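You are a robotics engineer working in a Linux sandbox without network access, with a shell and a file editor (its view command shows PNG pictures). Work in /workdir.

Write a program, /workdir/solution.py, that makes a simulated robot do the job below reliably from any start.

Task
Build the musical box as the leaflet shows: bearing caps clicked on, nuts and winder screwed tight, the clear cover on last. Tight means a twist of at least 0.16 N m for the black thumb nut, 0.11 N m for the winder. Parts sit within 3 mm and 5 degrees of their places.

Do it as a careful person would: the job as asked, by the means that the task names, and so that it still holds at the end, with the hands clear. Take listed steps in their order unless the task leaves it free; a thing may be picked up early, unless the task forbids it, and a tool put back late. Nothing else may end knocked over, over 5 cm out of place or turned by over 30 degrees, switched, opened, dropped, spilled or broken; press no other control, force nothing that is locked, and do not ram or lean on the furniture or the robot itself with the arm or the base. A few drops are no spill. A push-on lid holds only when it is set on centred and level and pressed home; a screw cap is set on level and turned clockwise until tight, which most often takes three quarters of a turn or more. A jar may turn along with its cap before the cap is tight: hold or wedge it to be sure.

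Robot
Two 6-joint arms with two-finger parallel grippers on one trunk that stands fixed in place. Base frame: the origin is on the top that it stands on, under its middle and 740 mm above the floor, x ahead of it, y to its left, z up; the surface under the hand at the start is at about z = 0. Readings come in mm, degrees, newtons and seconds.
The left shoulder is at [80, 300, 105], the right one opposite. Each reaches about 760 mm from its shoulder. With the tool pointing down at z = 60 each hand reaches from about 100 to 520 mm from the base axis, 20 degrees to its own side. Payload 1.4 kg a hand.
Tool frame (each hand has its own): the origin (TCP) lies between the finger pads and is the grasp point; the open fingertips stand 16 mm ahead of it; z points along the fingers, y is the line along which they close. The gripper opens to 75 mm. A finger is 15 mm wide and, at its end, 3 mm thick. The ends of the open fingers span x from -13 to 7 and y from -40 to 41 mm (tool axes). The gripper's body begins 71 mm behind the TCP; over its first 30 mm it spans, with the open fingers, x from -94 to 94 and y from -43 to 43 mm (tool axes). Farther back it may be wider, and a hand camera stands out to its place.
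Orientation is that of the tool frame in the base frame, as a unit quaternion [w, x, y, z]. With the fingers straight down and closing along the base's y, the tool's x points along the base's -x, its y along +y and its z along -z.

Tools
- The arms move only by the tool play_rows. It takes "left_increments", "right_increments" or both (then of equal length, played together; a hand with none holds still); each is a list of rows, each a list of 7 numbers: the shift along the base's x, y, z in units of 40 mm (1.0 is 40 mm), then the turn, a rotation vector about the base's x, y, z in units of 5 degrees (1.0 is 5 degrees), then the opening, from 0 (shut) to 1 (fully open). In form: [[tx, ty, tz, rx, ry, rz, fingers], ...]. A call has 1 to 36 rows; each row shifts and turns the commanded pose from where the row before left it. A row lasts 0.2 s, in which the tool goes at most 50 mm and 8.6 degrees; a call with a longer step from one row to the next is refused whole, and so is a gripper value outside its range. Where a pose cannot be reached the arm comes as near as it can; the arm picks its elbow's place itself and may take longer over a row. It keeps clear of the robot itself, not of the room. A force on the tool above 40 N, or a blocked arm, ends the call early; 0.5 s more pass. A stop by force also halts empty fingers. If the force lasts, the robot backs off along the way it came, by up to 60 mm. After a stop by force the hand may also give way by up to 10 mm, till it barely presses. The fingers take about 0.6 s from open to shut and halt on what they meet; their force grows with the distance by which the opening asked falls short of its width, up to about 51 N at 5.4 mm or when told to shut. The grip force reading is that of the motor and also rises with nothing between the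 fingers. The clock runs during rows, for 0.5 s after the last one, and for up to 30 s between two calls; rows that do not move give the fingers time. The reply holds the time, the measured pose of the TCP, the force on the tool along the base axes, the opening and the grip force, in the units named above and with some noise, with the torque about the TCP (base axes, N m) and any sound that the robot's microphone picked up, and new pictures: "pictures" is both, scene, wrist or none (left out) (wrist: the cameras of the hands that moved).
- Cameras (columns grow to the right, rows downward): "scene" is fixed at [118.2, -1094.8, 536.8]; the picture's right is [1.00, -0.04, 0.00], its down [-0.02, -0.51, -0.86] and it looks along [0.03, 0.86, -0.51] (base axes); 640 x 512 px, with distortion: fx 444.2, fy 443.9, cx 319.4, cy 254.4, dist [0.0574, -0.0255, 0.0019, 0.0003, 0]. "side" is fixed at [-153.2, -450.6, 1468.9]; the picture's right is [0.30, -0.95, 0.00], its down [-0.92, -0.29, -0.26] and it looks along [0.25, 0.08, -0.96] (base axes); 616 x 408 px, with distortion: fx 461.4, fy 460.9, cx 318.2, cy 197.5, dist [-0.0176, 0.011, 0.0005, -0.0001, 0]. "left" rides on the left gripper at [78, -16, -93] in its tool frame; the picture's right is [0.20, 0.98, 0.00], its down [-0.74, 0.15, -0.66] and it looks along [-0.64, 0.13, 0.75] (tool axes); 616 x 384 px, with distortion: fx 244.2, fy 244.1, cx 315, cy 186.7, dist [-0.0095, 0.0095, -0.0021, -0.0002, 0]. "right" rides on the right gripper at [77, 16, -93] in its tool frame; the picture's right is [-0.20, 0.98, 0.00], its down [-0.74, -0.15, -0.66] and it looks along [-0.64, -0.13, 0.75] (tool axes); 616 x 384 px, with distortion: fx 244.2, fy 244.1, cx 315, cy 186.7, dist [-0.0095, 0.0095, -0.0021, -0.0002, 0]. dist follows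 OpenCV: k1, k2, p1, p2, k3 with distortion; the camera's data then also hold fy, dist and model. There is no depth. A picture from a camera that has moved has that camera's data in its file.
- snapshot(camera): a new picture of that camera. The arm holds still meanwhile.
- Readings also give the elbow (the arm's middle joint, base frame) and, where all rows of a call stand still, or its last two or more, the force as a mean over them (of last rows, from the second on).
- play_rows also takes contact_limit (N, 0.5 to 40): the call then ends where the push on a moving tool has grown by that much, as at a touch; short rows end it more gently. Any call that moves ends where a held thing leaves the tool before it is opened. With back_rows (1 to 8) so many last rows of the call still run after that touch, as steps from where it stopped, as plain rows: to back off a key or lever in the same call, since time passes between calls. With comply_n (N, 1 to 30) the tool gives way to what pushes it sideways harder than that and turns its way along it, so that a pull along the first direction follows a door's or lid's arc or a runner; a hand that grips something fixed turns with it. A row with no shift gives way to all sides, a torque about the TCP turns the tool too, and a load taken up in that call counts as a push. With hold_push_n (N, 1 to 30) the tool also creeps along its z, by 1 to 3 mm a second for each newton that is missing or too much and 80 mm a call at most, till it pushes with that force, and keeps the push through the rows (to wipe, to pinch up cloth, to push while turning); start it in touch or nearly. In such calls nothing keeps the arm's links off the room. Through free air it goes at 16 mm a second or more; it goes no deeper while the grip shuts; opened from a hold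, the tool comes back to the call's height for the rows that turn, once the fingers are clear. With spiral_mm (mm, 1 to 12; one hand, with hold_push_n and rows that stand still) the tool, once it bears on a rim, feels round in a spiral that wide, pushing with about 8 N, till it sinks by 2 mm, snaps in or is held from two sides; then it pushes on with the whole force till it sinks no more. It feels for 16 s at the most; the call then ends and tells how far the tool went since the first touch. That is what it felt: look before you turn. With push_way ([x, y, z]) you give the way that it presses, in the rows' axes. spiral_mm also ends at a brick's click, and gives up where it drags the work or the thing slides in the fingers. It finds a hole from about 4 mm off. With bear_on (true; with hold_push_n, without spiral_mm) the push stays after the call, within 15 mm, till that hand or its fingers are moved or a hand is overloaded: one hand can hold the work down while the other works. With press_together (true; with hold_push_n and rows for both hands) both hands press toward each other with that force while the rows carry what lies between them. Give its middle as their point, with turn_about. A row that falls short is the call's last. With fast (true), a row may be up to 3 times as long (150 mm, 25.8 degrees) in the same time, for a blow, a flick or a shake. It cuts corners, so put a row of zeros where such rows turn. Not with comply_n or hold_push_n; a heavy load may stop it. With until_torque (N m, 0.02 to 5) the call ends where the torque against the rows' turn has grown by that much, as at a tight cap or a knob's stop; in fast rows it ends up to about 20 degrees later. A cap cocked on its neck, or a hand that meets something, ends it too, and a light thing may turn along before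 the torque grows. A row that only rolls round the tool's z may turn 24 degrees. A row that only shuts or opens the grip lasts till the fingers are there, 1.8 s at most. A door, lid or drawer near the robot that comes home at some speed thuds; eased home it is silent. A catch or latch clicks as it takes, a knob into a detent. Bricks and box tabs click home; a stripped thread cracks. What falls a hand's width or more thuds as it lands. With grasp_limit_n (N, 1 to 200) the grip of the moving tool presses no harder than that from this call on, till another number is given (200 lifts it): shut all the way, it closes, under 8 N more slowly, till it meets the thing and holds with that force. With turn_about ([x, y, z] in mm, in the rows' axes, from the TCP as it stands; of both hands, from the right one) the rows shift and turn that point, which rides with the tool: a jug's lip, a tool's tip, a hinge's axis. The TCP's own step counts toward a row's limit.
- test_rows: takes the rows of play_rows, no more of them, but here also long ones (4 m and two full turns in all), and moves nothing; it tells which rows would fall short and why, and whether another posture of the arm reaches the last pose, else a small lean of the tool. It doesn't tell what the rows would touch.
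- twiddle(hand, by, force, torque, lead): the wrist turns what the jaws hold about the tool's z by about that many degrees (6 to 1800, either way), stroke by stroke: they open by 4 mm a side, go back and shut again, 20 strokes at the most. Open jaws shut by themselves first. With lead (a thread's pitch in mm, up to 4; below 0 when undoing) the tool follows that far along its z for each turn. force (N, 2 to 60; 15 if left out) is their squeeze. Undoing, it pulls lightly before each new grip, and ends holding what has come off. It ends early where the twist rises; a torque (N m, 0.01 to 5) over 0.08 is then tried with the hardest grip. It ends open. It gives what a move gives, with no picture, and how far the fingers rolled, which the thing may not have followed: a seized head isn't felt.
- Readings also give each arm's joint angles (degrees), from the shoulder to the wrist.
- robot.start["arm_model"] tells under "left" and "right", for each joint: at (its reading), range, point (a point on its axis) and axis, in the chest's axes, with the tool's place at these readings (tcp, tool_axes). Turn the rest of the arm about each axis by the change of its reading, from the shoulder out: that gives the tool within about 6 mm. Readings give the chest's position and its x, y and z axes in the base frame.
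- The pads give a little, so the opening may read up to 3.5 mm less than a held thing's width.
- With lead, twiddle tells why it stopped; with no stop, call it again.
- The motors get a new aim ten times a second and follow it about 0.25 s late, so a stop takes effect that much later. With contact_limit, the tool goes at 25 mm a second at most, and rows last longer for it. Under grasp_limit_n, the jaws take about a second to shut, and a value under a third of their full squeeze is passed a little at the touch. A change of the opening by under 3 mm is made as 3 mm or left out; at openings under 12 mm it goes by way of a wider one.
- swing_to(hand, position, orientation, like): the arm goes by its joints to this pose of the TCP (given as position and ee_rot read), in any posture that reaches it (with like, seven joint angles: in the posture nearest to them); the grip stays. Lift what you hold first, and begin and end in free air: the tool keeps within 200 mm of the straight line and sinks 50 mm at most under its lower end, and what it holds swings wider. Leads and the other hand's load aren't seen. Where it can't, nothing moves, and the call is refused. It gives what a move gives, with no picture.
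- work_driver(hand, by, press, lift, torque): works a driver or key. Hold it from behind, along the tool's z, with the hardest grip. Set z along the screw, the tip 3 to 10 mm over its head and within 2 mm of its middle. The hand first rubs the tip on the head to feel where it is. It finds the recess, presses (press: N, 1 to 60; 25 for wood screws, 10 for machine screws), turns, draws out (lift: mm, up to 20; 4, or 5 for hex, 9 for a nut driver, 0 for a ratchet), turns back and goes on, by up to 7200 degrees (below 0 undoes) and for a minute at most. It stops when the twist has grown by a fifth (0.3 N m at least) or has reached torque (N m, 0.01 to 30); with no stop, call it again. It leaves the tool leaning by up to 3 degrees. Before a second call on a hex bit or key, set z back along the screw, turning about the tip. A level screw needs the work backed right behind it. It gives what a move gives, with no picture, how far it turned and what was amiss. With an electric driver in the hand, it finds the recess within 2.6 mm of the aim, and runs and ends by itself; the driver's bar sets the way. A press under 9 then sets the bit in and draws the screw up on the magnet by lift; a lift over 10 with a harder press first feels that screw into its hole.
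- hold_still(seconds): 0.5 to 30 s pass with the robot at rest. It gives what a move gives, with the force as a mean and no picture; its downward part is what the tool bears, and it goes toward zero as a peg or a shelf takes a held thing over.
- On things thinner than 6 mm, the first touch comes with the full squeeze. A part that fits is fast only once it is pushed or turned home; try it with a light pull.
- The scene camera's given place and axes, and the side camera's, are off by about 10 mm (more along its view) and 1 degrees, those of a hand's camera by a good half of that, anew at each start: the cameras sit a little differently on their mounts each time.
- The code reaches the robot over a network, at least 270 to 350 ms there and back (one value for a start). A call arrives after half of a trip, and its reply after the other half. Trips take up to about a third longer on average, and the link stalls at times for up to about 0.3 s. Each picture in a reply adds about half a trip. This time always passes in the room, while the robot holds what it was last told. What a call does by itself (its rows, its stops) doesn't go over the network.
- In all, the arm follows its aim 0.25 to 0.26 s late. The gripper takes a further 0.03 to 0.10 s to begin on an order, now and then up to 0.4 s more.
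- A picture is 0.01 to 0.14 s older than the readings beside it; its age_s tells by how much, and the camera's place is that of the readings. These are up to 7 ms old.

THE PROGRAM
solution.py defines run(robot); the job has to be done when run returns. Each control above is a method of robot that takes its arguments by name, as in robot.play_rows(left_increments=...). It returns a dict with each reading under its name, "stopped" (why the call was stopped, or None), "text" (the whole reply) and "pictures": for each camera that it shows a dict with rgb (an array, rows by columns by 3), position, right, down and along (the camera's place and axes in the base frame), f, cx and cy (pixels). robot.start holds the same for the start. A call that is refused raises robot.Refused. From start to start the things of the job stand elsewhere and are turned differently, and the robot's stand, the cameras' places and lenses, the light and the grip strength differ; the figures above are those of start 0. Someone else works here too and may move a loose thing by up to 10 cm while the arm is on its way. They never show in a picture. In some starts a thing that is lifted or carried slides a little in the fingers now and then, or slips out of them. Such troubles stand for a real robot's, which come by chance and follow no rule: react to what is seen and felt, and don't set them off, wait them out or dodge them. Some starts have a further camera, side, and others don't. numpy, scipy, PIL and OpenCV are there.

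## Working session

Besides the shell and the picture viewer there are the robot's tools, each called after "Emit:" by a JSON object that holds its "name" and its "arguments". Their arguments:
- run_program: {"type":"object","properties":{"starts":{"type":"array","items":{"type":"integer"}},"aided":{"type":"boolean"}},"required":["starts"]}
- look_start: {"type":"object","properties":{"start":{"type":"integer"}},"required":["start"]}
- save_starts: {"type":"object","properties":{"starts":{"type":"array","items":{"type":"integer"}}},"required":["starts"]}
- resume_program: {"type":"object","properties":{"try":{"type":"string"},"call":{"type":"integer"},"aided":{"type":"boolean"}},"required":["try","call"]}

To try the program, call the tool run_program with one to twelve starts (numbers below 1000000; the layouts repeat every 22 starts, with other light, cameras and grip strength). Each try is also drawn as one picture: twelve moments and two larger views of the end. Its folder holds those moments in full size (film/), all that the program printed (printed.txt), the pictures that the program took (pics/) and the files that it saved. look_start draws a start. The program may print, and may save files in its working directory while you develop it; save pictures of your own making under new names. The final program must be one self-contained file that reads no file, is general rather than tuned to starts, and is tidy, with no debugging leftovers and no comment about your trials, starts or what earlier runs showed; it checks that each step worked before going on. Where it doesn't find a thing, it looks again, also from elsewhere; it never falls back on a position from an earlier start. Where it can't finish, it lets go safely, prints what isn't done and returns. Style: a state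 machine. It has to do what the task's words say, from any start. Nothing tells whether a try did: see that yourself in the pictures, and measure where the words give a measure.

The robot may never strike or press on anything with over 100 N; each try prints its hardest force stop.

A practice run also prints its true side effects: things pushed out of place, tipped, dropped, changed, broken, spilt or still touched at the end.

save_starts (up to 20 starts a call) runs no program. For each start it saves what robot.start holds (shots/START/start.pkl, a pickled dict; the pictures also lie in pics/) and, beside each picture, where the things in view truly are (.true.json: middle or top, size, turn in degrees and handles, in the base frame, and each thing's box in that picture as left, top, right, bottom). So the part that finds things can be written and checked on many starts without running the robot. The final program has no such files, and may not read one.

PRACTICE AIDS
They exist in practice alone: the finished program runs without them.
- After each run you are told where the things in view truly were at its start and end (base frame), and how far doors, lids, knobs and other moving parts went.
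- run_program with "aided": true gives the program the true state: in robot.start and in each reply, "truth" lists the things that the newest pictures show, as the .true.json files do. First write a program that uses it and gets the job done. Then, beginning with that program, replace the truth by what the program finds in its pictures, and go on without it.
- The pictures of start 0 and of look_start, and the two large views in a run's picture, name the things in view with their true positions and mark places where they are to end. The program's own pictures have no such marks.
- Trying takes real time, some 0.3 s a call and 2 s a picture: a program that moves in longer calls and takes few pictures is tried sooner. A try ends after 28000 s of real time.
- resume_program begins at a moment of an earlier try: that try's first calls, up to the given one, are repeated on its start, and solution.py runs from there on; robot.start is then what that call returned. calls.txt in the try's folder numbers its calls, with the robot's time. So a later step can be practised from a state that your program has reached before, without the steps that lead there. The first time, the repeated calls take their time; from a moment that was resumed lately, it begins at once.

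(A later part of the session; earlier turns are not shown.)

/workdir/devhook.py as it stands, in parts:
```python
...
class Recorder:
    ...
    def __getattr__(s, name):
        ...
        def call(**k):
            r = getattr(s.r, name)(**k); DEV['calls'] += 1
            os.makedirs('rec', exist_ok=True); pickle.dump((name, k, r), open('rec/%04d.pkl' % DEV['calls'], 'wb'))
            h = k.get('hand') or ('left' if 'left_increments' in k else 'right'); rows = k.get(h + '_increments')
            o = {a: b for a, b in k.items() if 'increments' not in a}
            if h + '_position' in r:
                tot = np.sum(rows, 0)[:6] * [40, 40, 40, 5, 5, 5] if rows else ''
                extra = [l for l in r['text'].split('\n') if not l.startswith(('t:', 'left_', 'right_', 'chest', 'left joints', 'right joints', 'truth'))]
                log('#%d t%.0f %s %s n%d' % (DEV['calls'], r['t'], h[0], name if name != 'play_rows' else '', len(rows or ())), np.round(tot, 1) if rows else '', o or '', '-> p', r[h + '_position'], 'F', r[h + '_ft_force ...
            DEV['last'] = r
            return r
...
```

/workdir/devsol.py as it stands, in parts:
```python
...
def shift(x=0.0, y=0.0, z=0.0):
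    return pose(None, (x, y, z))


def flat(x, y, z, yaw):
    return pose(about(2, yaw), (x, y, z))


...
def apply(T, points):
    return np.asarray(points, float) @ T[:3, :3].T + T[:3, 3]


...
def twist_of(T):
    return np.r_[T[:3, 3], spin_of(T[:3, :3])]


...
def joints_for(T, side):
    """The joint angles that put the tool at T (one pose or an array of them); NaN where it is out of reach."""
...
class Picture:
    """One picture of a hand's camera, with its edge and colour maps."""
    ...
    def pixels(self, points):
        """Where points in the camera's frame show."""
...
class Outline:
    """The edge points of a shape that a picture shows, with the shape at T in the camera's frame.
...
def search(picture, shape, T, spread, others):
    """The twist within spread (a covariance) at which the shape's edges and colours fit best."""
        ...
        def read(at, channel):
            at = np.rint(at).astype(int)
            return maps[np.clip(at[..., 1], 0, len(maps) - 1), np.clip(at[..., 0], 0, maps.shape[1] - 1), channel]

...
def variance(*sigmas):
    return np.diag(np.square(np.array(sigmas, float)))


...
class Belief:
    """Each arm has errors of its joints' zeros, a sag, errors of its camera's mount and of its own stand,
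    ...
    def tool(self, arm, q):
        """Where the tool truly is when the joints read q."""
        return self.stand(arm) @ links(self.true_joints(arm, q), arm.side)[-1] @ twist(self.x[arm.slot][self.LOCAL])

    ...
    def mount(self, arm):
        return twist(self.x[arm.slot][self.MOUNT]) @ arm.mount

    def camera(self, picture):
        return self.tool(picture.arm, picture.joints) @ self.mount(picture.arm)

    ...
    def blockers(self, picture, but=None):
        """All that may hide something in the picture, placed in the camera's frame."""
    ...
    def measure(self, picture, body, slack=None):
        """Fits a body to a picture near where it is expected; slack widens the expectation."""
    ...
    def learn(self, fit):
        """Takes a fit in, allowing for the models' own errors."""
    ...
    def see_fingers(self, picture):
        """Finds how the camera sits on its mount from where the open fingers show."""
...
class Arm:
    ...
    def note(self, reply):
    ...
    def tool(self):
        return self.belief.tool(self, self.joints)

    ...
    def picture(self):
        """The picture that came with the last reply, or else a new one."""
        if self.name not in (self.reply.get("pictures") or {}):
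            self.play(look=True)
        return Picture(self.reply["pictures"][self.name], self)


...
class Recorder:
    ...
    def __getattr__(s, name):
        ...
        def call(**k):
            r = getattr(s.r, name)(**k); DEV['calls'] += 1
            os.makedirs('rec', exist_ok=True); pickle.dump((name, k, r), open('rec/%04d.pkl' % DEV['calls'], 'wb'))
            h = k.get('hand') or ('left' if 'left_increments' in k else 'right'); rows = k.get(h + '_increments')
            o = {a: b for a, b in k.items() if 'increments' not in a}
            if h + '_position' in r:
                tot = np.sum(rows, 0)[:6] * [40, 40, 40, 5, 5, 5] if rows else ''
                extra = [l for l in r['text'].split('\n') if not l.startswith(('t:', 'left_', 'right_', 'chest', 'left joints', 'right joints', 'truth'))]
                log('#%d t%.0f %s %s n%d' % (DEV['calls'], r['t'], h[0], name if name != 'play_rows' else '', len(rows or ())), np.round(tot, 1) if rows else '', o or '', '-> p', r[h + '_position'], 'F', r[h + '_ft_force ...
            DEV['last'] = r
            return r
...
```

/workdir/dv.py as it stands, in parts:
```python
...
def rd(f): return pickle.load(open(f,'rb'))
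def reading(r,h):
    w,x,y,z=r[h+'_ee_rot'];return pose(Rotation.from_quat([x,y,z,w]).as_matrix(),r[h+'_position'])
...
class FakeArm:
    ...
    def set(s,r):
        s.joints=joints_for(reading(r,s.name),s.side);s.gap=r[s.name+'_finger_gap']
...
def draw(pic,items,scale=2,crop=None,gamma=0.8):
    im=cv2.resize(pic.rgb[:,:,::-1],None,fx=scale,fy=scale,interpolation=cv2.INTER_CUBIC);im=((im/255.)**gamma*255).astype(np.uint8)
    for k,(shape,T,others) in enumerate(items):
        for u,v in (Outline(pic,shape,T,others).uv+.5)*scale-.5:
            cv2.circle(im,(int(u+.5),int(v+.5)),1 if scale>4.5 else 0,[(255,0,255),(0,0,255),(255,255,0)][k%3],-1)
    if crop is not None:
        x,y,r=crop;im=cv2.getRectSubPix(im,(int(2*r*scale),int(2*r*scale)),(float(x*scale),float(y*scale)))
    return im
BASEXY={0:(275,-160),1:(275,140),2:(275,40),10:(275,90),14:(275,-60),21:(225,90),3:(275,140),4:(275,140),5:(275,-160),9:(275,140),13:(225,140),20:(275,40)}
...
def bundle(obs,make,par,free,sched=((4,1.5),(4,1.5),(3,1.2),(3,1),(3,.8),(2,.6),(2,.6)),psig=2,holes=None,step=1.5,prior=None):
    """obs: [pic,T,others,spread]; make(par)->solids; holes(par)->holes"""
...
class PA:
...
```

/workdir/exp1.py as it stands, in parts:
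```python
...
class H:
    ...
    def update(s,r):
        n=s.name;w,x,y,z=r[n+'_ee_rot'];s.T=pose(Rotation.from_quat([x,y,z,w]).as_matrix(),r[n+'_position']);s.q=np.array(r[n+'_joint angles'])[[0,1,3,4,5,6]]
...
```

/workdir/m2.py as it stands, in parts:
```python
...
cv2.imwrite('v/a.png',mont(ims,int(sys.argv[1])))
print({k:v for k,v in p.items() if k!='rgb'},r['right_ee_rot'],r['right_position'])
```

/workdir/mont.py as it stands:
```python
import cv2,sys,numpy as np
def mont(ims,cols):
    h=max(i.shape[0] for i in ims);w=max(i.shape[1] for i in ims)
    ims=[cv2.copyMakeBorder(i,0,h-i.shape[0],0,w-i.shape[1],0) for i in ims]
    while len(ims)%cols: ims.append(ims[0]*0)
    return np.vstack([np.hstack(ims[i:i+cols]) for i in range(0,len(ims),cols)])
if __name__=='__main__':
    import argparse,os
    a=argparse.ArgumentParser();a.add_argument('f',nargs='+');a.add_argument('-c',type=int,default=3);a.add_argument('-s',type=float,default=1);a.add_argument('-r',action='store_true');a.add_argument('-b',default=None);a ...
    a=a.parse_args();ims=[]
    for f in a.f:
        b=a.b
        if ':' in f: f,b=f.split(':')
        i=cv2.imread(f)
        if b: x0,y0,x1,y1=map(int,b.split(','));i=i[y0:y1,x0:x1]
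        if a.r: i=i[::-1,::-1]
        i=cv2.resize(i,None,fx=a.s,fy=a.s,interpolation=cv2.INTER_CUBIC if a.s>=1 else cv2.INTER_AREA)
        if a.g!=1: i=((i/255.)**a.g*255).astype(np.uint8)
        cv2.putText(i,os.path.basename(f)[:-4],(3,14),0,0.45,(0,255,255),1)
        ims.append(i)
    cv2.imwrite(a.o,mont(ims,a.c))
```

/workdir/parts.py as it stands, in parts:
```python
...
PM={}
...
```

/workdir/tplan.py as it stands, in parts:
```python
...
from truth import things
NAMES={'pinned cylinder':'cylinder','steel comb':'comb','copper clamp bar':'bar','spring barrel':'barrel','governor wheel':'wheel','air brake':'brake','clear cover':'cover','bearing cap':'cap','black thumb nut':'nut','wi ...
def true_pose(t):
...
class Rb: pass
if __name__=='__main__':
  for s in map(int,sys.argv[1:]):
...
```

```bash
cd /workdir && cat > fm.py <<'E'
import sys,glob,cv2,numpy as np
# fm.py out cols size files...
fs=[f for a in sys.argv[4:] for f in sorted(glob.glob(a))];c=int(sys.argv[2]);z=int(sys.argv[3])
ims=[cv2.imread(f) for f in fs];h=int(z*ims[0].shape[0]/ims[0].shape[1]);ims=[cv2.resize(i,(z,h),interpolation=cv2.INTER_AREA) for i in ims];ims+=[ims[0]*0]*(-len(ims)%c)
cv2.imwrite(sys.argv[1],np.vstack([np.hstack(ims[i:i+c]) for i in range(0,len(ims),c)]));print(len(fs))
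E
python3 fm.py v/m.png 3 400 'runs/010_start19/fit/04[1-6]*nut*' 'runs/010_start19/fit/046*base*'; grep -vE "^sight base|^#" runs/010_start8/log.txt | cut -c1-200; grep -E "spiral" runs/010_start{7,8,19}/log.txt | cut -c1-600
```

```text
4
fingers True
fingers True
MARK brake0 5
== take brake right 0 True
sight brake True sup 0.56 con 0.43 share 0.87 surp 1.1 [ 1.33 -0.26  4.55  0.57  0.27  0.72]
sight brake True sup 0.62 con 0.45 share 0.87 surp 2.5 [-0.42  0.52  1.97 -0.15 -0.   -0.49]
take off [-0.03 -0.56  0.36  0.14 -0.07  0.26]
gap 8.0 width 9
sight brake True sup 0.60 con 0.38 share 0.48 surp 1.4 [ 0.7  -0.29  0.43  0.32 -0.13  0.12]
truth [([392.0, -613.0, 40.0], -142.0, 0, [28.0, 52.0])] believed [ 390.75 -613.38   40.39]
sight brake True sup 0.48 con 0.16 share 0.48 surp 0.7 [-0.08  0.03  0.12  0.07 -0.44  0.04]
sight brake True sup 0.51 con 0.18 share 0.48 surp 0.5 [-0.03  0.05  0.07  0.07 -0.19 -0.05]
truth [([253.0, -252.0, 78.0], 89.0, 1, [66.0, 90.0])] believed [ 252.71 -252.9    77.96]
  offset brake [ 0.42 -0.01 30.13] [-0.09  0.05 -0.08]
  offset brake [-0.09  0.47 23.93] [-0.09  0.04  0.08]
  offset brake [-0.2  -0.06  1.06] [-0.16 -0.05 -0.06]
truth [([253.0, -252.0, 49.0], 89.0, 1, [37.0, 61.0])]
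MARK brake0in 18
truth [([253.0, -252.0, 49.0], 89.0, 0, [37.0, 61.0])]
sight brake True sup 0.59 con 0.01 share 0.80 surp 0.9 [-0.6   0.07  3.   -1.07 -1.46  0.19]
  offset brake [-0.07 -0.56  2.94] [ 1.46 -1.07  0.19]
MARK wheel0 20
== take wheel right 0 True
sight wheel True sup 0.66 con 0.69 share 1.00 surp 2.3 [ 2.41 -0.83  2.33  0.08  0.26  0.3 ]
sight wheel True sup 0.68 con 0.67 share 0.94 surp 1.9 [ 0.32 -0.67  0.89  0.45  0.05  0.12]
take off [-0.9   0.29  0.33  0.21  0.05  0.22]
gap 10.8 width 11.6
sight wheel True sup 0.66 con 0.84 share 0.62 surp 1.7 [-1.25 -0.02  1.2  -0.41 -0.19  0.01]
truth [([296.0, -411.0, 37.0], 112.0, 0, [28.0, 46.0])] believed [ 295.94 -408.78   38.85]
sight wheel True sup 0.64 con 0.20 share 0.62 surp 2.1 [-0.63  0.35  1.    0.43  0.05  0.  ]
sight wheel True sup 0.66 con 0.14 share 0.62 surp 1.2 [-0.4   0.15  0.58  0.16 -0.02  0.01]
truth [([298.0, -254.0, 65.0], 179.0, 0, [56.0, 74.0])] believed [ 295.6  -252.85   68.48]
  offset wheel [ 0.02 -0.06 25.98] [ 0.37 -0.12  0.03]
  offset wheel [-1.04  1.33 26.71] [0.18 0.07 0.19]
  offset wheel [-1.37  1.27  4.72] [ 1.56 -0.22 -0.99]
  offset wheel [-1.21  3.38  4.99] [ 1.98 -0.4  -0.79]
truth [([297.0, -252.0, 43.0], 178.0, 2, [34.0, 53.0])]
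MARK wheel0in 34
truth [([297.0, -252.0, 43.0], 178.0, 0, [34.0, 52.0])]
sight wheel True sup 0.68 con 0.00 share 0.79 surp 2.6 [-3.17  1.26  6.06  0.2   0.91  0.28]
  offset wheel [-1.27  3.01  5.86] [0.79 0.5  0.28]
MARK cover0 36
== take cover right 10 True
sight cover True sup 0.68 con 0.00 share 0.62 surp 1.4 [ 0.28 -1.18 -1.76  0.04  0.18 -0.11]
sight cover True sup 0.66 con 0.00 share 0.64 surp 3.1 [ 0.54 -0.77  0.15  0.01  0.02 -0.17]
take off [ 0.4  -0.6   0.56  0.1   0.    0.3 ]
gap 23.0 width 22
sight cover True sup 0.65 con 0.00 share 0.59 surp 2.1 [-0.71  0.29 -0.32  0.5  -0.58 -0.44]
truth [([436.0, -138.0, 76.0], -91.0, 1, [25.0, 128.0])] believed [ 436.41 -140.02   75.97]
sight cover True sup 0.58 con 0.00 share 0.60 surp 0.9 [-0.26 -0.06  0.31 -0.03 -0.    0.  ]
sight cover True sup 0.61 con 0.00 share 0.60 surp 0.6 [-0.1  -0.01  0.11 -0.   -0.02 -0.  ]
truth [([276.0, -160.0, 140.0], -90.0, 0, [90.0, 190.0])] believed [ 275.05 -161.84  138.71]
  offset cover [-0.15 -0.27 67.81] [ 0.03 -0.02  0.14]
  offset cover [-0.37  0.31 61.51] [ 0.02 -0.03  0.25]
  offset cover [-0.27  0.31  0.72] [ 0.09 -0.03 -0.02]
truth [([276.0, -159.0, 74.0], -90.0, 0, [24.0, 123.0])]
MARK cover0in 50
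truth [([276.0, -159.0, 74.0], -90.0, 0, [24.0, 123.0])]
sight cover True sup 0.62 con 0.00 share 0.60 surp 1.5 [-0.77 -1.51 -1.88 -1.86  0.5   0.37]
  offset cover [-0.68 -1.44 -2.03] [-1.85  0.5   0.37]
runs/010_start8/log.txt:#32 t92 r  n2 [0. 0. 0. 0. 0. 0.] {'hold_push_n': 6, 'spiral_mm': 3, 'push_way': [0, 0, -1]} -> p [295.3, -251.9, 56.9] F [1.3, 1.0, 7.5] M [-0.08, 0.01, 0.01] gap 10.8 50.2  the right tool went since the first touch: [-0.2, -0.1, 0.2]
```

View /workdir/v/m.png

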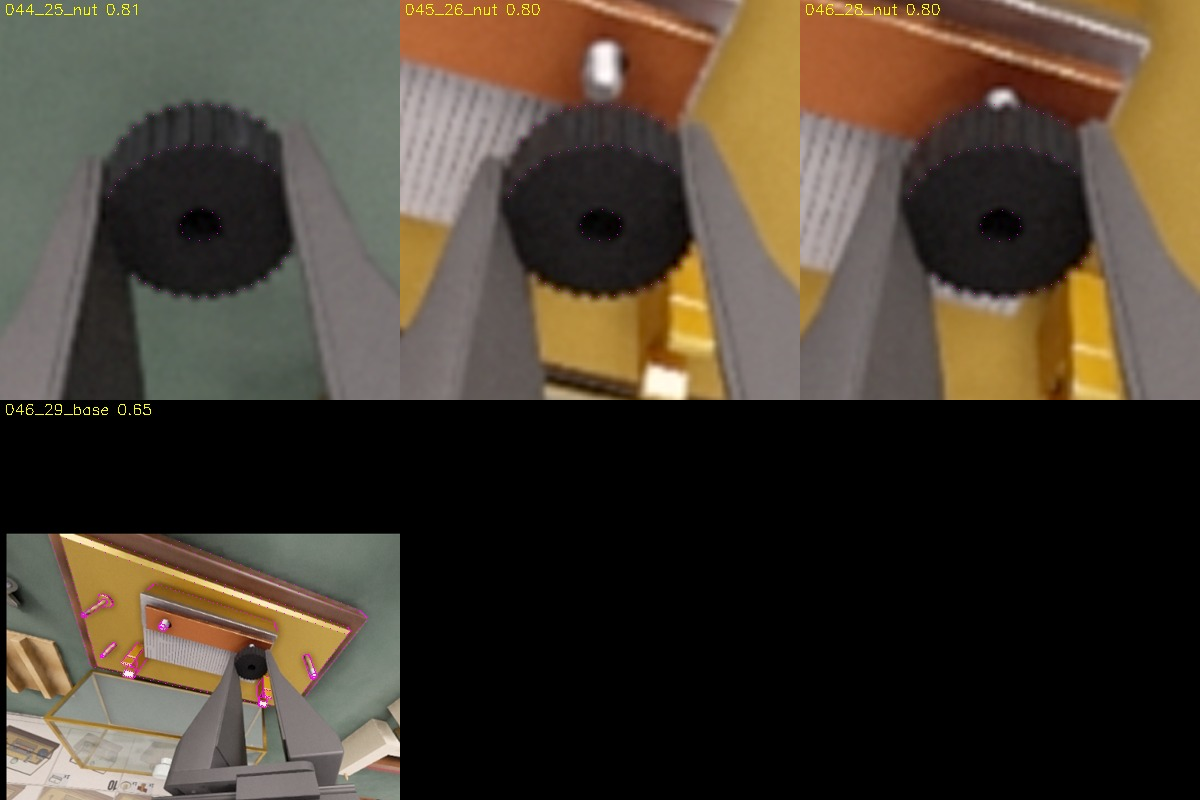

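```bash
cd /workdir && cat > t12.py <<'E'
exec(open('dv.py').read())
from scipy.optimize import least_squares
F=rd('v/basefits.pkl');res=[]
for s in sorted(set(f[0] for f in F)):
  for h in('right','left'):
    fs=[f for f in F if f[0]==s and f[1]==h and 'base' in f[2]]
    if len(fs)<6: continue
    B=Belief();st=rd(f'shots/{s}/start.pkl');a=FakeArm(B,h,st);qs=[joints_for(reading(rd(f[2]),h),a.side) for f in fs];sg=np.sqrt(np.diag(B.ARM_SPREAD))
    def r(x):
        B.x[:]=x[:27];B.x[15:21]=0;out=[x[:27]/sg]
        for f,q in zip(fs,qs):
            T=f[3].copy();T[:3,3]*=1+x[27]/100
            out.append(twist_of(inv(B.tool(a,q)@B.mount(a))@flat(*BASEXY[s],0,0)@inv(T))/[.7,.7,.7,.25,.25,.25])
        return np.concatenate(out)
    o=least_squares(r,np.zeros(28));C=np.linalg.inv(o.jac.T@o.jac);print(s,h,len(fs),'scale %.2f +- %.2f'%(o.x[27],C[27,27]**.5),'chi',np.sqrt(np.mean(o.fun[27:]**2)).round(2));res.append((o.x[27],C[27,27]))
v=np.array(res);print((v[:,0]/v[:,1]).sum()/(1/v[:,1]).sum(),(1/v[:,1]).sum()**-.5)
E
python3 t12.py; grep -vE "^sight base|^#|^fing|MARK" runs/010_start0/log.txt | cut -c1-200
```

```text
0 right 11 scale -0.44 +- 1.10 chi 0.53
0 left 11 scale -0.28 +- 0.71 chi 0.51
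1 right 11 scale 0.11 +- 0.63 chi 0.47
1 left 11 scale -0.44 +- 0.80 chi 0.64
2 right 11 scale -0.48 +- 0.58 chi 0.47
2 left 11 scale -0.74 +- 0.85 chi 0.52
10 right 11 scale -0.75 +- 0.84 chi 0.64
10 left 11 scale -0.03 +- 0.63 chi 0.55
14 right 11 scale -0.04 +- 0.63 chi 0.49
14 left 11 scale 0.13 +- 0.68 chi 0.64
21 right 11 scale 0.15 +- 0.73 chi 0.67
21 left 11 scale 0.42 +- 0.99 chi 0.6
-0.17714639850945485 0.2098374316190575
== take cylinder right 0 True
sight cylinder False sup 0.39 con 0.33 share 0.74 surp 1.0 [-0.09  0.17 -2.74 -0.4   0.67  0.67]
sight cylinder False sup 0.35 con 0.42 share 0.73 surp 1.1 [-2.95 -1.16 -1.43 -0.53 -0.23 -0.2 ]
take off [ 0.2  -0.46 -0.15 -0.2   0.19 -0.16]
gap 27.4 width 28
sight cylinder False sup 0.35 con 0.17 share 0.59 surp 3.2 [-2.48  0.41 -1.28 -0.39 -0.14  1.15]
truth [([12.0, -474.0, 43.0], -144.0, 2, [24.0, 62.0]), ([220.0, -400.0, 7.0], -90.0, 0, [0.0, 14.0])] believed [  12.08 -472.65   43.39]
sight cylinder False sup 0.28 con 0.25 share 0.62 surp 3.0 [-0.5   0.37 -0.07 -0.21  3.28  1.46]
sight cylinder False sup 0.37 con 0.16 share 0.61 surp 3.0 [-2.36 -0.41 -0.81  0.36  1.4  -0.29]
truth [([297.0, -159.0, 77.0], 90.0, 11, [54.0, 99.0])] believed [ 296.44 -163.89   72.94]
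  offset cylinder [ 0.19  0.42 15.04] [0.01 0.19 0.3 ]
  offset cylinder [ 0.39 -1.19  6.69] [-0.07  0.12  0.29]
  offset cylinder [-0.53 -1.49  1.77] [ 0.24  0.17 -0.43]
truth [([296.0, -162.0, 63.0], 90.0, 11, [40.0, 86.0])]
truth [([297.0, -162.0, 58.0], 90.0, 9, [39.0, 77.0])]
sight cylinder False sup 0.39 con 0.25 share 0.76 surp 3.4 [ 3.27 -9.65  3.19  0.51 -0.75  1.65]
  offset cylinder [0. 0. 0.] [0. 0. 0.]
== take cap right 9 False
sight cap True sup 0.69 con 0.72 share 0.76 surp 0.8 [ 1.17  0.22  2.54  0.26 -0.29  0.25]
sight cap True sup 0.52 con 0.68 share 0.80 surp 2.5 [ 0.84 -0.61 -0.8   0.12  0.31 -0.11]
take off [-0.35  0.42  0.09  0.11 -0.19 -0.05]
gap 25.9 width 27
sight cap True sup 0.64 con 0.17 share 0.55 surp 1.0 [ 0.1   0.1  -0.18 -1.15  0.07  0.38]
truth [([299.0, -351.0, 34.0], -107.0, 90, [29.0, 39.0]), ([303.0, -402.0, 5.0], 122.0, 90, [0.0, 10.0])] believed [ 298.93 -350.83   34.44]
sight cap True sup 0.50 con 0.11 share 0.52 surp 2.4 [ 0.08 -0.09 -0.22  0.84 -0.53  0.08]
set down at [ 0.78 -2.84 14.76 -3.44 -0.04  0.39]
sight cap False sup 0.30 con 0.26 share 0.76 surp 3.1 [ 4.64 -8.22 -0.19  0.02  0.04 11.49]
truth [([208.0, -488.0, 5.0], -113.0, 90, [0.0, 10.0]), ([303.0, -402.0, 5.0], 122.0, 90, [0.0, 10.0])] believed [ 220.  -440.    10.6]
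== take cap right 0 True
sight cap True sup 0.41 con 0.33 share 0.83 surp 4.4 [ 6.01  4.54 -0.32  0.11  0.79 18.68]
sight cap True sup 0.41 con 0.26 share 0.81 surp 1.7 [-1.03  0.74  0.12 -0.01  0.01 -0.33]
take off [-0.16  0.04  9.22 -0.11 -0.25 -0.04]
gap 0.0 width 27
sight cap False sup 0.24 con -0.14 share 0.60 surp 2.0 [ 0.1  -1.69 -1.15 -0.01 -0.16 -0.22]
truth [([208.0, -488.0, 5.0], -113.0, 90, [0.0, 10.0]), ([303.0, -402.0, 5.0], 122.0, 90, [0.0, 10.0])] believed [ 226.57 -435.75   39.57]
sight cap False sup 0.12 con 0.00 share 0.58 surp 1.5 [ 0.62  0.15 -0.47  0.47 -0.66 -0.37]
sight cap False sup 0.13 con 0.00 share 0.57 surp 1.8 [-0.58 -0.69 -1.2   0.13  0.98  0.34]
truth [([208.0, -488.0, 5.0], -113.0, 90, [0.0, 10.0]), ([303.0, -402.0, 5.0], 122.0, 90, [0.0, 10.0])] believed [298.04 -97.03  80.09]
  offset cap [-0.04  0.09 17.6 ] [-0.14 -0.22  0.02]
  offset cap [-0.23  0.31  8.05] [-0.3   0.12  0.02]
  offset cap [-0.41  0.29 -2.53] [-0.23  0.05  0.02]
truth [([208.0, -488.0, 5.0], -113.0, 90, [0.0, 10.0]), ([303.0, -402.0, 5.0], 122.0, 90, [0.0, 10.0])]
  offset cap [ 0.25  0.58 -5.44] [-0.09 -0.28 -0.06]
  offset cap [-0.08 -0.84 -5.73] [-0.09 -0.27 -0.14]
  offset cap [ -1.64  -2.52 -10.95] [-0.35 -0.5  -0.12]
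truth [([208.0, -488.0, 5.0], -113.0, 90, [0.0, 10.0]), ([303.0, -402.0, 5.0], 122.0, 90, [0.0, 10.0])]
sight cap False sup 0.25 con 0.00 share 0.13 surp 1.8 [ 3.67 -0.28 -4.94 -1.15  0.15 -0.9 ]
  offset cap [0. 0. 0.] [0. 0. 0.]
== take cap right 3 False
sight cap True sup 0.57 con 0.57 share 0.81 surp 1.6 [ 2.08  0.84  2.42  0.3  -1.6   0.52]
sight cap True sup 0.53 con 0.46 share 0.83 surp 1.7 [ 0.23 -0.07 -0.34  0.29  0.51 -0.23]
take off [ 0.26  0.1  -0.1  -0.24  0.08  0.  ]
gap 25.9 width 27
sight cap True sup 0.64 con 0.31 share 0.64 surp 2.0 [ 0.26  1.1   0.07  2.53  0.07 -0.08]
truth [([208.0, -488.0, 5.0], -113.0, 90, [0.0, 10.0]), ([303.0, -402.0, 34.0], -53.0, 90, [28.0, 39.0])] believed [ 299.97 -401.39   34.12]
sight cap True sup 0.65 con 0.35 share 0.63 surp 1.9 [ 0.26 -0.17 -0.32  0.84 -0.16 -0.11]
set down at [ 0.02  1.1  -0.66 -0.18 -0.12 -0.12]
sight cap True sup 0.54 con 0.63 share 0.82 surp 1.5 [ 0.19  0.92 -0.36 -0.07 -2.38  0.26]
truth [([208.0, -488.0, 5.0], -113.0, 90, [0.0, 10.0]), ([262.0, -422.0, 5.0], 71.0, 90, [0.0, 10.0])] believed [ 260.24 -420.44    5.07]
== take cap right 10 False
sight cap True sup 0.71 con 0.81 share 0.87 surp 3.6 [ 0.44  1.   -1.27 -0.33  1.69 -0.59]
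sight cap True sup 0.62 con 0.79 share 0.87 surp 1.7 [-0.16  0.48  0.05 -0.26  0.32 -0.4 ]
take off [ 0.07 -0.13  0.65  0.12 -0.18 -0.03]
gap 25.9 width 27
sight cap True sup 0.74 con 0.83 share 0.70 surp 3.6 [-0.15  0.52  0.2  -4.33 -0.17 -1.76]
truth [([208.0, -488.0, 5.0], -113.0, 90, [0.0, 10.0]), ([262.0, -421.0, 33.0], -177.0, 90, [28.0, 39.0])] believed [ 259.82 -420.46   35.15]
sight cap True sup 0.70 con 0.48 share 0.68 surp 2.7 [-0.15  0.52  0.15 -1.26 -0.01 -0.77]
set down at [-0.04 -0.1   1.54 -0.16  0.07  0.08]
sight cap True sup 0.61 con 0.65 share 0.85 surp 1.1 [-0.12 -1.79 -0.25  0.12  0.03  4.53]
truth [([199.0, -487.0, 5.0], -91.0, 90, [0.0, 10.0]), ([223.0, -480.0, 11.0], -167.0, 0, [0.0, 21.0])] believed [ 221.54 -479.8    10.59]
== take cap right 0 True
sight cap True sup 0.62 con 0.63 share 0.75 surp 2.0 [0.38 2.12 0.13 0.1  0.06 0.58]
sight cap True sup 0.59 con 0.59 share 0.75 surp 0.9 [ 0.13 -0.02  0.32  0.01  0.09 -0.19]
take off [-0.75 -0.7   0.12  0.29  0.16  0.04]
gap 25.9 width 27
sight cap True sup 0.55 con 0.43 share 0.66 surp 1.2 [-0.25 -0.24  0.18  1.18  0.37  0.1 ]
truth [([199.0, -487.0, 5.0], -91.0, 90, [0.0, 10.0]), ([222.0, -479.0, 40.0], -166.0, 0, [30.0, 51.0])] believed [ 219.62 -479.12   40.13]
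sight cap True sup 0.64 con 0.01 share 0.66 surp 1.0 [ 0.04 -0.17 -0.06 -0.28 -0.07 -0.27]
sight cap True sup 0.65 con 0.00 share 0.62 surp 0.9 [ 0.1   0.03 -0.11 -0.06 -0.28 -0.33]
truth [([199.0, -487.0, 5.0], -91.0, 90, [0.0, 10.0]), ([297.0, -229.0, 82.0], -89.0, 6, [71.0, 93.0])] believed [ 298.03 -227.81   77.96]
  offset cap [-0.51 -2.15 15.6 ] [-0.79  0.22  0.26]
  offset cap [ 2.44 -3.83 13.67] [-1.24 -0.81  0.28]
  offset cap [ 2.42 -3.85 14.18] [-1.31 -0.72  0.36]
truth [([199.0, -487.0, 5.0], -91.0, 90, [0.0, 10.0]), ([300.0, -230.0, 78.0], -88.0, 12, [67.0, 90.0])]
  offset cap [ 2.46 -3.92 14.26] [-1.23 -0.64  0.28]
  offset cap [ 1.49 -4.55 13.63] [-1.56 -0.63  0.29]
  offset cap [-1.99 -5.69  5.91] [-1.53  0.03  0.29]
truth [([199.0, -487.0, 5.0], -91.0, 90, [0.0, 10.0]), ([297.0, -227.0, 65.0], -89.0, 0, [54.0, 75.0])]
sight cap True sup 0.65 con 0.01 share 0.70 surp 1.5 [ 0.64 -0.99  4.09  0.72 -3.12  0.45]
  offset cap [ 0.63 -0.93  3.99] [ 0.71 -3.12  0.45]
== take comb right 0 True
sight comb True sup 0.58 con 0.51 share 0.90 surp 1.2 [-0.6   0.57 -0.49  0.05 -0.66  0.32]
sight comb True sup 0.60 con 0.51 share 0.90 surp 1.8 [ 0.27  0.18 -0.9   0.11 -0.16 -0.  ]
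take off [-0.27  0.53  0.41 -0.11 -0.19 -0.  ]
gap 53.6 width 54.3
sight comb True sup 0.64 con 0.25 share 0.84 surp 1.4 [-0.13 -0.92  0.79 -0.97 -0.16 -0.04]
truth [([375.0, -400.0, 45.0], -90.0, 0, [41.0, 48.0]), ([395.0, -400.0, 7.0], -90.0, 0, [0.0, 14.0])] believed [ 374.2  -399.92   45.12]
sight comb True sup 0.62 con 0.23 share 0.84 surp 1.8 [ 0.15 -0.15 -0.07  0.05 -0.02 -0.13]
sight comb True sup 0.60 con 0.00 share 0.84 surp 1.6 [ 0.12 -0.11  0.03  0.04 -0.   -0.05]
truth [([254.0, -166.0, 79.0], -90.0, 1, [75.0, 83.0])] believed [ 254.28 -162.31   79.04]
  offset comb [-0.38 -0.09 23.83] [ 0.02  0.15 -0.11]
  offset comb [ 0.08 -0.14 16.67] [-0.16 -0.34 -0.19]
  offset comb [-0.01 -0.05 15.47] [-0.16 -0.34 -0.19]
truth [([254.0, -166.0, 70.0], -90.0, 1, [67.0, 74.0])]
truth [([254.0, -164.0, 56.0], -90.0, 0, [53.0, 59.0])]
sight comb True sup 0.61 con 0.00 share 0.93 surp 2.0 [-0.7   2.34  2.99 -1.42 -0.14  0.15]
  offset comb [-0.7   2.2   3.15] [-1.41 -0.14  0.16]
```

```bash
cd /workdir && sed -i "s/('STOP ' + str(r\['stopped'\])) if r\['stopped'\] else '', ' | '.join(extra)\[:400\]/('STOP ' + str(r['stopped'])[:70]) if r['stopped'] else '', ' | '.join(l for l in extra if not l.startswith('stopped in row'))[:400]/" devhook.py; sed -n '/^#78 /,/MARK comb/p' runs/010_start0/log.txt | cut -c1-250; python3 fm.py v/m.png 4 400 'runs/010_start0/fit/0[01]*cylinder*' 'runs/010_start0/fit/0[89]*cap*'
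```

```text
#78 t180 r  n4 [-0.   0.6 30.1  0.  -0.   0. ] {'pictures': 'wrist'} -> p [223.2, -484.0, 53.2] F [0.1, 0.0, 0.4] M [0.0, 0.02, -0.02] gap 25.9 50.5  
sight cap True sup 0.55 con 0.43 share 0.66 surp 1.2 [-0.25 -0.24  0.18  1.18  0.37  0.1 ]
truth [([199.0, -487.0, 5.0], -91.0, 90, [0.0, 10.0]), ([222.0, -479.0, 40.0], -166.0, 0, [30.0, 51.0])] believed [ 219.62 -479.12   40.13]
#79 t184 r  n12 [ 69.1 262.5  47.3  -6.    1.9  74.8] {'pictures': 'wrist'} -> p [292.4, -221.3, 100.6] F [-1.0, -0.1, 0.1] M [0.03, 0.03, -0.04] gap 25.9 51.1  
sight cap True sup 0.64 con 0.01 share 0.66 surp 1.0 [ 0.04 -0.17 -0.06 -0.28 -0.07 -0.27]
sight base True sup 0.61 con 0.65 share 0.55 surp 1.8 [-1.06 -0.49 -0.72 -0.09  0.26  0.1 ]
#80 t186 r  n2 [ -0.5  -0.4 -10.5   0.1   0.2   0.8] {'pictures': 'wrist'} -> p [291.4, -221.9, 92.7] F [-0.7, 1.7, 8.0] M [0.04, 0.03, 0.01] gap 25.9 51.0  
sight cap True sup 0.65 con 0.00 share 0.62 surp 0.9 [ 0.1   0.03 -0.11 -0.06 -0.28 -0.33]
sight base True sup 0.60 con 0.65 share 0.53 surp 1.3 [-0.25  0.16 -0.27  0.03  0.14  0.03]
#81 t188 r  n2 [ 0.6  0.2 -4.7  0.2  0.6  0.4]  -> p [291.5, -222.4, 91.4] F [-2.1, 3.1, 19.4] M [0.1, 0.05, -0.04] gap 25.9 50.5  
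#82 t189 r  n2 [ 0.5  0.7 -3.4  0.2  0.5  0.3]  -> p [291.5, -223.5, 89.2] F [-1.1, 3.3, 24.1] M [0.09, 0.05, -0.02] gap 25.9 50.4  
#83 t190 r  n2 [ 0.5  1.8 -1.2  0.3 -0.  -0.1]  -> p [291.5, -223.6, 88.4] F [-2.5, 2.2, 23.0] M [0.14, 0.09, -0.02] gap 25.9 51.0  
truth [([199.0, -487.0, 5.0], -91.0, 90, [0.0, 10.0]), ([297.0, -229.0, 82.0], -89.0, 6, [71.0, 93.0])] believed [ 298.03 -227.81   77.96]
  offset cap [-0.51 -2.15 15.6 ] [-0.79  0.22  0.26]
#84 t192 r  n5 [ 0.5  1.9 -7.4  0.8 -0.2 -0.2] {'contact_limit': 6} -> p [294.1, -225.1, 86.4] F [-0.5, 1.1, 10.3] M [0.07, 0.03, -0.05] gap 25.9 51.4 STOP stopped in row 5 (right hand): the force on the tool changed by as much as was asked; the comm
  offset cap [ 2.44 -3.83 13.67] [-1.24 -0.81  0.28]
#85 t193 r  n5 [  0.    0.1 -15.7  -0.    0.    0. ] {'contact_limit': 6} -> p [294.1, -225.1, 86.9] F [-0.8, 0.4, 3.6] M [0.05, 0.05, -0.01] gap 25.9 51.0 STOP stopped in row 2 (right hand): the force on the tool changed by as much as was asked; the
  offset cap [ 2.42 -3.85 14.18] [-1.31 -0.72  0.36]
#86 t194 r  n1 [0. 0. 0. 0. 0. 0.] {'pictures': 'wrist'} -> p [294.0, -225.1, 86.9] F [-0.8, 0.7, 2.4] M [0.0, -0.01, 0.01] gap 25.9 50.6  
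truth [([199.0, -487.0, 5.0], -91.0, 90, [0.0, 10.0]), ([300.0, -230.0, 78.0], -88.0, 12, [67.0, 90.0])]
MARK cap1in 86
#87 t196 r  n7 [  0.    0.1 -15.   -0.    0.    0. ] {'contact_limit': 10} -> p [294.2, -225.2, 87.0] F [-1.0, -0.8, 2.2] M [0.01, 0.02, 0.01] gap 25.9 51.3 STOP stopped in row 3 (right hand): the force on the tool changed by as much as was asked; th
  offset cap [ 2.46 -3.92 14.26] [-1.23 -0.64  0.28]
#88 t198 r  n7 [  0.    0.1 -15.   -0.    0.    0. ] {'contact_limit': 20} -> p [293.2, -225.7, 86.3] F [-1.1, -0.2, 0.4] M [-0.04, -0.02, -0.02] gap 25.9 51.1 STOP stopped in row 4 (right hand): the force on the tool changed by as much as was asked;
  offset cap [ 1.49 -4.55 13.63] [-1.56 -0.63  0.29]
#89 t200 r  n7 [  0.    0.1 -15.   -0.    0.    0. ] {'contact_limit': 30} -> p [290.0, -226.8, 78.6] F [-2.6, 3.8, 25.6] M [0.21, 0.04, 0.08] gap 25.9 50.8  
  offset cap [-1.99 -5.69  5.91] [-1.53  0.03  0.29]
#90 t201 r  n2 [0. 0. 3. 0. 0. 0.]  -> p [291.5, -226.1, 80.9] F [-1.7, 3.3, 23.0] M [0.22, 0.02, 0.06] gap 25.9 50.7  
#91 t202 r  n2 [0. 0. 0. 0. 0. 0.]  -> p [292.0, -226.4, 74.9] F [-0.2, 0.4, 0.4] M [-0.04, -0.01, 0.03] gap 32.0 0.1  
#92 t204 r  n4 [-0.1 -0.2 30.   0.  -0.  -0. ] {'pictures': 'wrist'} -> p [294.1, -225.4, 104.1] F [0.2, 0.3, 0.4] M [0.0, -0.02, -0.01] gap 32.0 0.0  
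sight base True sup 0.62 con 0.71 share 0.51 surp 1.7 [-0.71  0.29 -0.34  0.06  0.2   0.01]
truth [([199.0, -487.0, 5.0], -91.0, 90, [0.0, 10.0]), ([297.0, -227.0, 65.0], -89.0, 0, [54.0, 75.0])]
sight cap True sup 0.65 con 0.01 share 0.70 surp 1.5 [ 0.64 -0.99  4.09  0.72 -3.12  0.45]
  offset cap [ 0.63 -0.93  3.99] [ 0.71 -3.12  0.45]
MARK comb0 92
8
```

View /workdir/v/m.png

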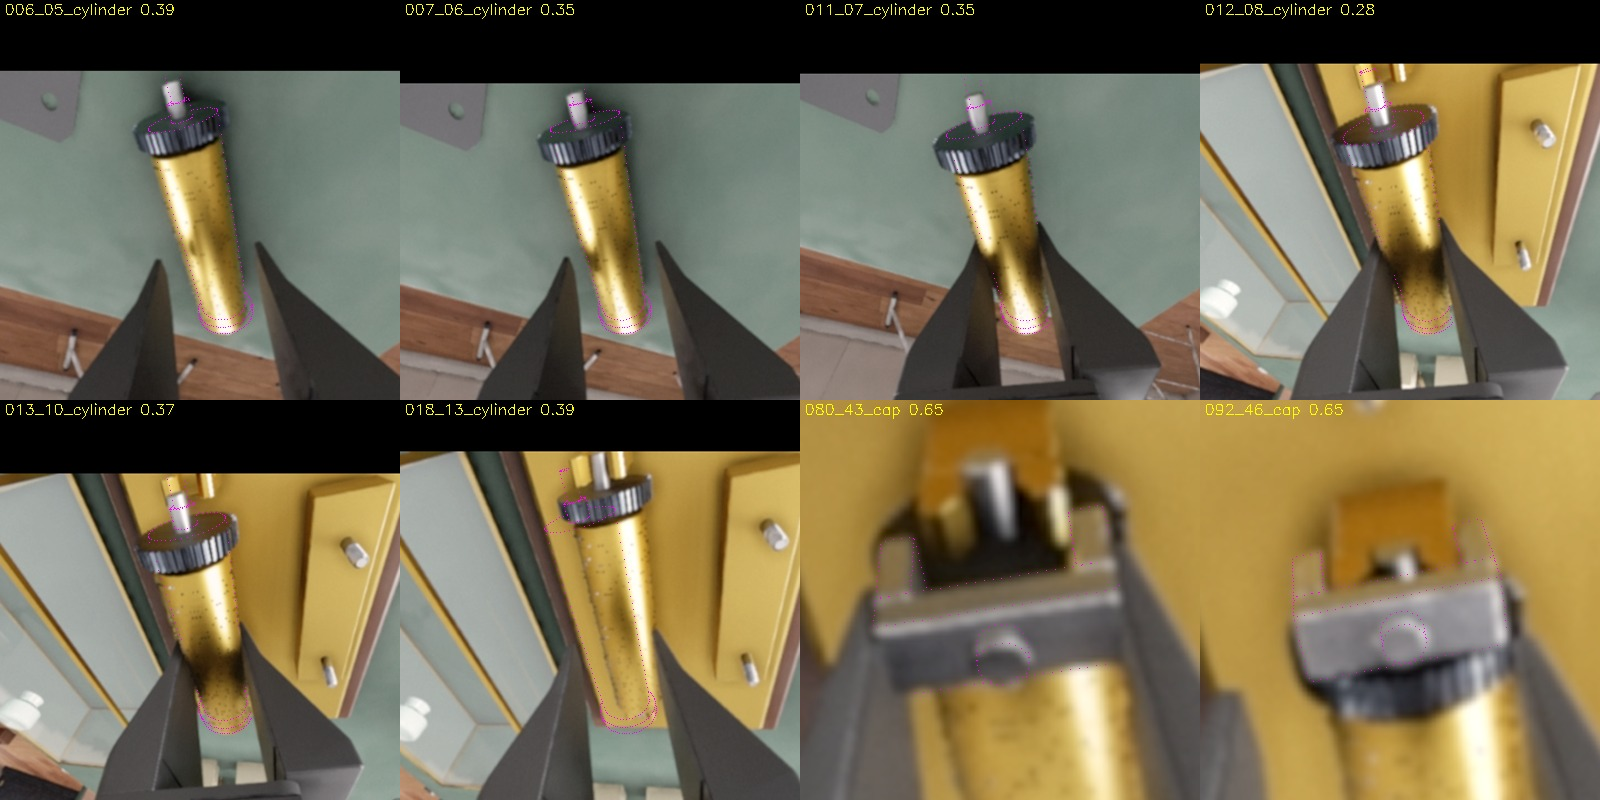

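```bash
cd /workdir && sed -i 's/if k==.cylinder.: return flat(x,y,z,yaw)/if k=="cylinder": return flat(x,y,z,yaw+180)/' exp2.py tplan.py && cat > cal.py <<'E'
# collects part views with true poses: camera from base fits.  usage: cal.py runs...
exec(open('dv.py').read())
from truth import things
NAMES={'pinned cylinder':'cylinder','steel comb':'comb','copper clamp bar':'bar','spring barrel':'barrel','governor wheel':'wheel','air brake':'brake','clear cover':'cover','bearing cap':'cap','black thumb nut':'nut','winder':'winder'}
BY={0:-160,5:-160,7:-160,8:-160,19:-160,2:40,11:40,20:40,10:90,21:90,14:-60}
class Rb: pass
def tpose(t):
    k=NAMES.get(t['name']);c=t['centre'];yaw=t['yaw']
    if k=='cylinder': return k,flat(*c,yaw+180)
    if k is None or t['tilt']>3: return None,None
    return k,flat(*c,yaw+(90 if k in('comb','bar','cover','cap') else 0))@shift(z=-t['size'][2]/2)
if __name__=='__main__':
  for d in sys.argv[1:]:
    s=int(d.split('start')[-1]);rb=Rb();rb.start=rd(f'{d}/start.pkl') if os.path.exists(f'{d}/start.pkl') else rd(f'shots/{s}/start.pkl');B=Belief();A={h:Arm(h,rb,B) for h in('right','left')}
    for a in A.values(): B.see_fingers(a.picture())
    true=flat(225 if s%22 in(13,21) else 275,BY.get(s%22,140),0,0);B.base=B.add('base',BASE);B.put(B.base,true.copy(),variance(.01,.01,.01,.01,.01,.01));out=[];extra=[B.add('x',None) for _ in range(12)]
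    for f in sorted(glob.glob(d+'/rec/*.pkl')):
        name,k,r=rd(f)
        if 'right_position' not in r: continue
        for h,a in A.items():
            a.note(r)
            if h not in (r.get('pictures') or {}) or np.linalg.norm(a.tool[:2,3]-true[:2,3])>170: continue
            p=a.picture();ts=[(t,*tpose(t)) for t in r['truth']];ts=[t for t in ts if t[1]]
            for e in extra: e.T=None
            for e,(t,kk,T) in zip(extra,ts): e.T=T;e.shape=KINDS[kk].shape;e.name=kk
            fit=B.measure(p,B.base)
            if fit.support<.5 or fit.share<.25: continue
            B.learn(fit);C=inv(B.camera(p))
            for e,(t,kk,T) in zip(extra,ts):
                if np.linalg.norm((C@T)[:3,3])<230 and Outline(p,e.shape,C@T,B.blockers(p,e)).share>.3: out.append((kk,f,h,C@T,B.blockers(p,e),t,np.linalg.norm(apply(T,e.shape.centre)-a.tool[:3,3])<25 and a.gap<60 and a.reply[h+'_grasp_force']>10))
    pickle.dump([(k,f,h,T,[(KEY(s_),P) for s_,P in o],t,held) for k,f,h,T,o,t,held in out] if (KEY:=lambda s_:[n for n,v in {**{k:v.shape for k,v in KINDS.items()},'base':BASE,'f1':FINGER_SHAPES[1],'f-1':FINGER_SHAPES[-1],'palm':PALM}.items() if v is s_][0]) else 0,open(d+'/cal.pkl','wb'))
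    print(d,{k:sum(o[0]==k for o in out) for k in KINDS})
E
python3 cal.py runs/010_start*; cat > cal2.py <<'E'
# depth bias of each part's fit against the truth
exec(open('dv.py').read())
SH={**{k:v.shape for k,v in KINDS.items()},'base':BASE,'f1':FINGER_SHAPES[1],'f-1':FINGER_SHAPES[-1],'palm':PALM}
obs=[o for f in sorted(glob.glob('runs/*/cal.pkl')) for o in rd(f)]
for k in sys.argv[1:] or KINDS:
    rows=[]
    for _,f,h,T,o,t,held in [o for o in obs if o[0]==k]:
        r=rd(f)[2];p=Picture(r['pictures'][h],PA(r,h));o=[(SH[n],P) for n,P in o];sp=variance(3,3,3,1.5,1.5,2) if k!='cylinder' else variance(3,3,3,0,2,2)
        fit=Fit(p,SH[k],T,sp,o,search(p,SH[k],T,sp*.3,o));c=SH[k].centre;a,b=apply(T,c),apply(fit.T,c);u=a/np.linalg.norm(a);e=b-a
        rows.append((held,e@u/np.linalg.norm(a)*100,np.linalg.norm(e-(e@u)*u),fit.support,np.linalg.norm(a)))
    for held in(1,0):
        v=np.array([r for r in rows if r[0]==held and r[3]>.4]).reshape(-1,5)
        if len(v): print(k,'held' if held else 'free',len(v),'depth%% %.2f sd %.2f across %.2f sup %.2f'%(v[:,1].mean(),v[:,1].std(),np.median(v[:,2]),v[:,3].mean()),v[:10,1].round(1))
E
python3 cal2.py
```

```text
runs/010_start0 {'cylinder': 9, 'cap': 5, 'comb': 2, 'bar': 0, 'nut': 0, 'barrel': 0, 'winder': 0, 'brake': 4, 'wheel': 0, 'cover': 0}
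runs/010_start19 {'cylinder': 0, 'cap': 0, 'comb': 14, 'bar': 6, 'nut': 3, 'barrel': 0, 'winder': 0, 'brake': 0, 'wheel': 0, 'cover': 0}
runs/010_start5 {'cylinder': 0, 'cap': 0, 'comb': 0, 'bar': 0, 'nut': 3, 'barrel': 0, 'winder': 0, 'brake': 0, 'wheel': 0, 'cover': 0}
runs/010_start7 {'cylinder': 0, 'cap': 0, 'comb': 0, 'bar': 0, 'nut': 0, 'barrel': 4, 'winder': 0, 'brake': 0, 'wheel': 0, 'cover': 0}
runs/010_start8 {'cylinder': 0, 'cap': 0, 'comb': 0, 'bar': 0, 'nut': 0, 'barrel': 0, 'winder': 0, 'brake': 9, 'wheel': 4, 'cover': 1}
cylinder held 3 depth% -0.26 sd 0.13 across 1.12 sup 0.67 [-0.2 -0.2 -0.4]
cylinder free 6 depth% 0.39 sd 1.11 across 1.45 sup 0.61 [ 0.2 -0.6 -0.4  2.5 -0.4  1.1]
cap held 2 depth% -0.28 sd 0.31 across 0.84 sup 0.66 [-0.6  0. ]
cap free 3 depth% -1.55 sd 0.77 across 1.58 sup 0.66 [-2.6 -1.2 -0.8]
comb held 4 depth% 0.86 sd 1.10 across 1.19 sup 0.62 [ 0.   1.3 -0.3  2.5]
comb free 12 depth% -0.75 sd 0.82 across 0.84 sup 0.69 [-0.5 -0.9 -1.7 -2.2 -1.1 -0.9 -0.7  0.6  0.9 -0.7]
bar held 3 depth% 0.12 sd 0.13 across 0.56 sup 0.78 [-0.   0.1  0.3]
bar free 3 depth% -0.25 sd 0.35 across 0.66 sup 0.82 [-0.2  0.2 -0.7]
nut held 6 depth% -2.24 sd 0.30 across 0.65 sup 0.78 [-1.6 -2.3 -2.3 -2.1 -2.5 -2.6]
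barrel held 3 depth% -1.38 sd 0.10 across 0.54 sup 0.59 [-1.4 -1.5 -1.3]
barrel free 1 depth% -2.52 sd 0.00 across 1.16 sup 0.69 [-2.5]
brake held 3 depth% -0.18 sd 0.04 across 0.75 sup 0.52 [-0.2 -0.1 -0.2]
brake free 10 depth% -0.55 sd 0.31 across 0.65 sup 0.63 [-0.5 -0.6 -0.8 -0.6 -0.6 -0.2 -0.8  0.2 -0.9 -0.6]
wheel held 2 depth% -5.51 sd 0.37 across 0.82 sup 0.67 [-5.9 -5.1]
wheel free 2 depth% -3.81 sd 0.80 across 0.53 sup 0.64 [-4.6 -3. ]
cover free 1 depth% -0.16 sd 0.00 across 3.16 sup 0.59 [-0.2]
```

```bash
cd /workdir && cat > cal3.py <<'E'
exec(open('dv.py').read());exec(open('parts.py').read())
SH={**{k:v.shape for k,v in KINDS.items()},'base':BASE,'f1':FINGER_SHAPES[1],'f-1':FINGER_SHAPES[-1],'palm':PALM}
ALL=[o for f in sorted(glob.glob('runs/*/cal.pkl')) for o in rd(f)];P=rd('v/pnew.pkl');tiles=[]
if os.path.exists('v/pcal.pkl'): P.update(rd('v/pcal.pkl'))
for k in sys.argv[1:]:
    obs=[]
    os_=[o for o in ALL if o[0]==k];os_=os_[::1+len(os_)//40]
    for _,f,h,T,o,t,held in os_:
        r=rd(f)[2];p=Picture(r['pictures'][h],PA(r,h));p.colour=p.light=p.red=p.blue=None;w=.35 if t['tilt']==0 else 1.2
        obs.append([p,T,[(SH[n],Q) for n,Q in o],variance(.4,.4,.3,w,w,.6) if k!='cylinder' else variance(.5,.4,.4,0,1.5,.6)])
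    m,hs,_,_=PM[k];free=[a for a in P[k]];print(k,len(obs))
    Ts,par,S,mv=bundle(obs,m,P[k],free,psig=.7,holes=hs,step=1.0);print(np.mean(mv,0),np.std(mv,0));P[k]=par
    for i in np.linspace(0,len(obs)-1,4).astype(int):
        o,T=obs[i],Ts[i];uv=o[0].pixels(apply(T,S.corners));c=(uv.max(0)+uv.min(0))/2;r=np.ptp(uv,axis=0).max()*.65;tiles.append(cv2.resize(draw(o[0],[(S,T,o[2])],200/r,(*c,r)),(400,400)))
pickle.dump(P,open('v/pcal.pkl','wb'));cv2.imwrite('v/m.png',np.vstack([np.hstack(tiles[i:i+4]) for i in range(0,len(tiles),4)]))
E
python3 cal3.py wheel nut barrel
```

```text
wheel 4
rms 0.47 support 0.68
R=16.91 z1=1.5 r=5.91 z2=18.29 h=2.23
[-0.11  0.68  0.2  -0.07  0.2   0.  ] [0.24 0.26 0.16 0.2  0.21 0.01]
nut 6
rms 0.27 support 0.79
R=11.81 z1=3.78? r=6.0? z2=12.71 h=2.7
[ 0.14  0.14 -0.04 -0.03  0.21  0.  ] [0.33 0.27 0.17 0.29 0.31 0.01]
barrel 4
rms 0.45 support 0.63
R=20.96 z1=1.47 r=18.4 z2=20.42 h=3.46
[ 0.3  -0.24  0.03  0.28 -0.12 -0.02] [0.49 0.5  0.23 0.22 0.18 0.03]
```

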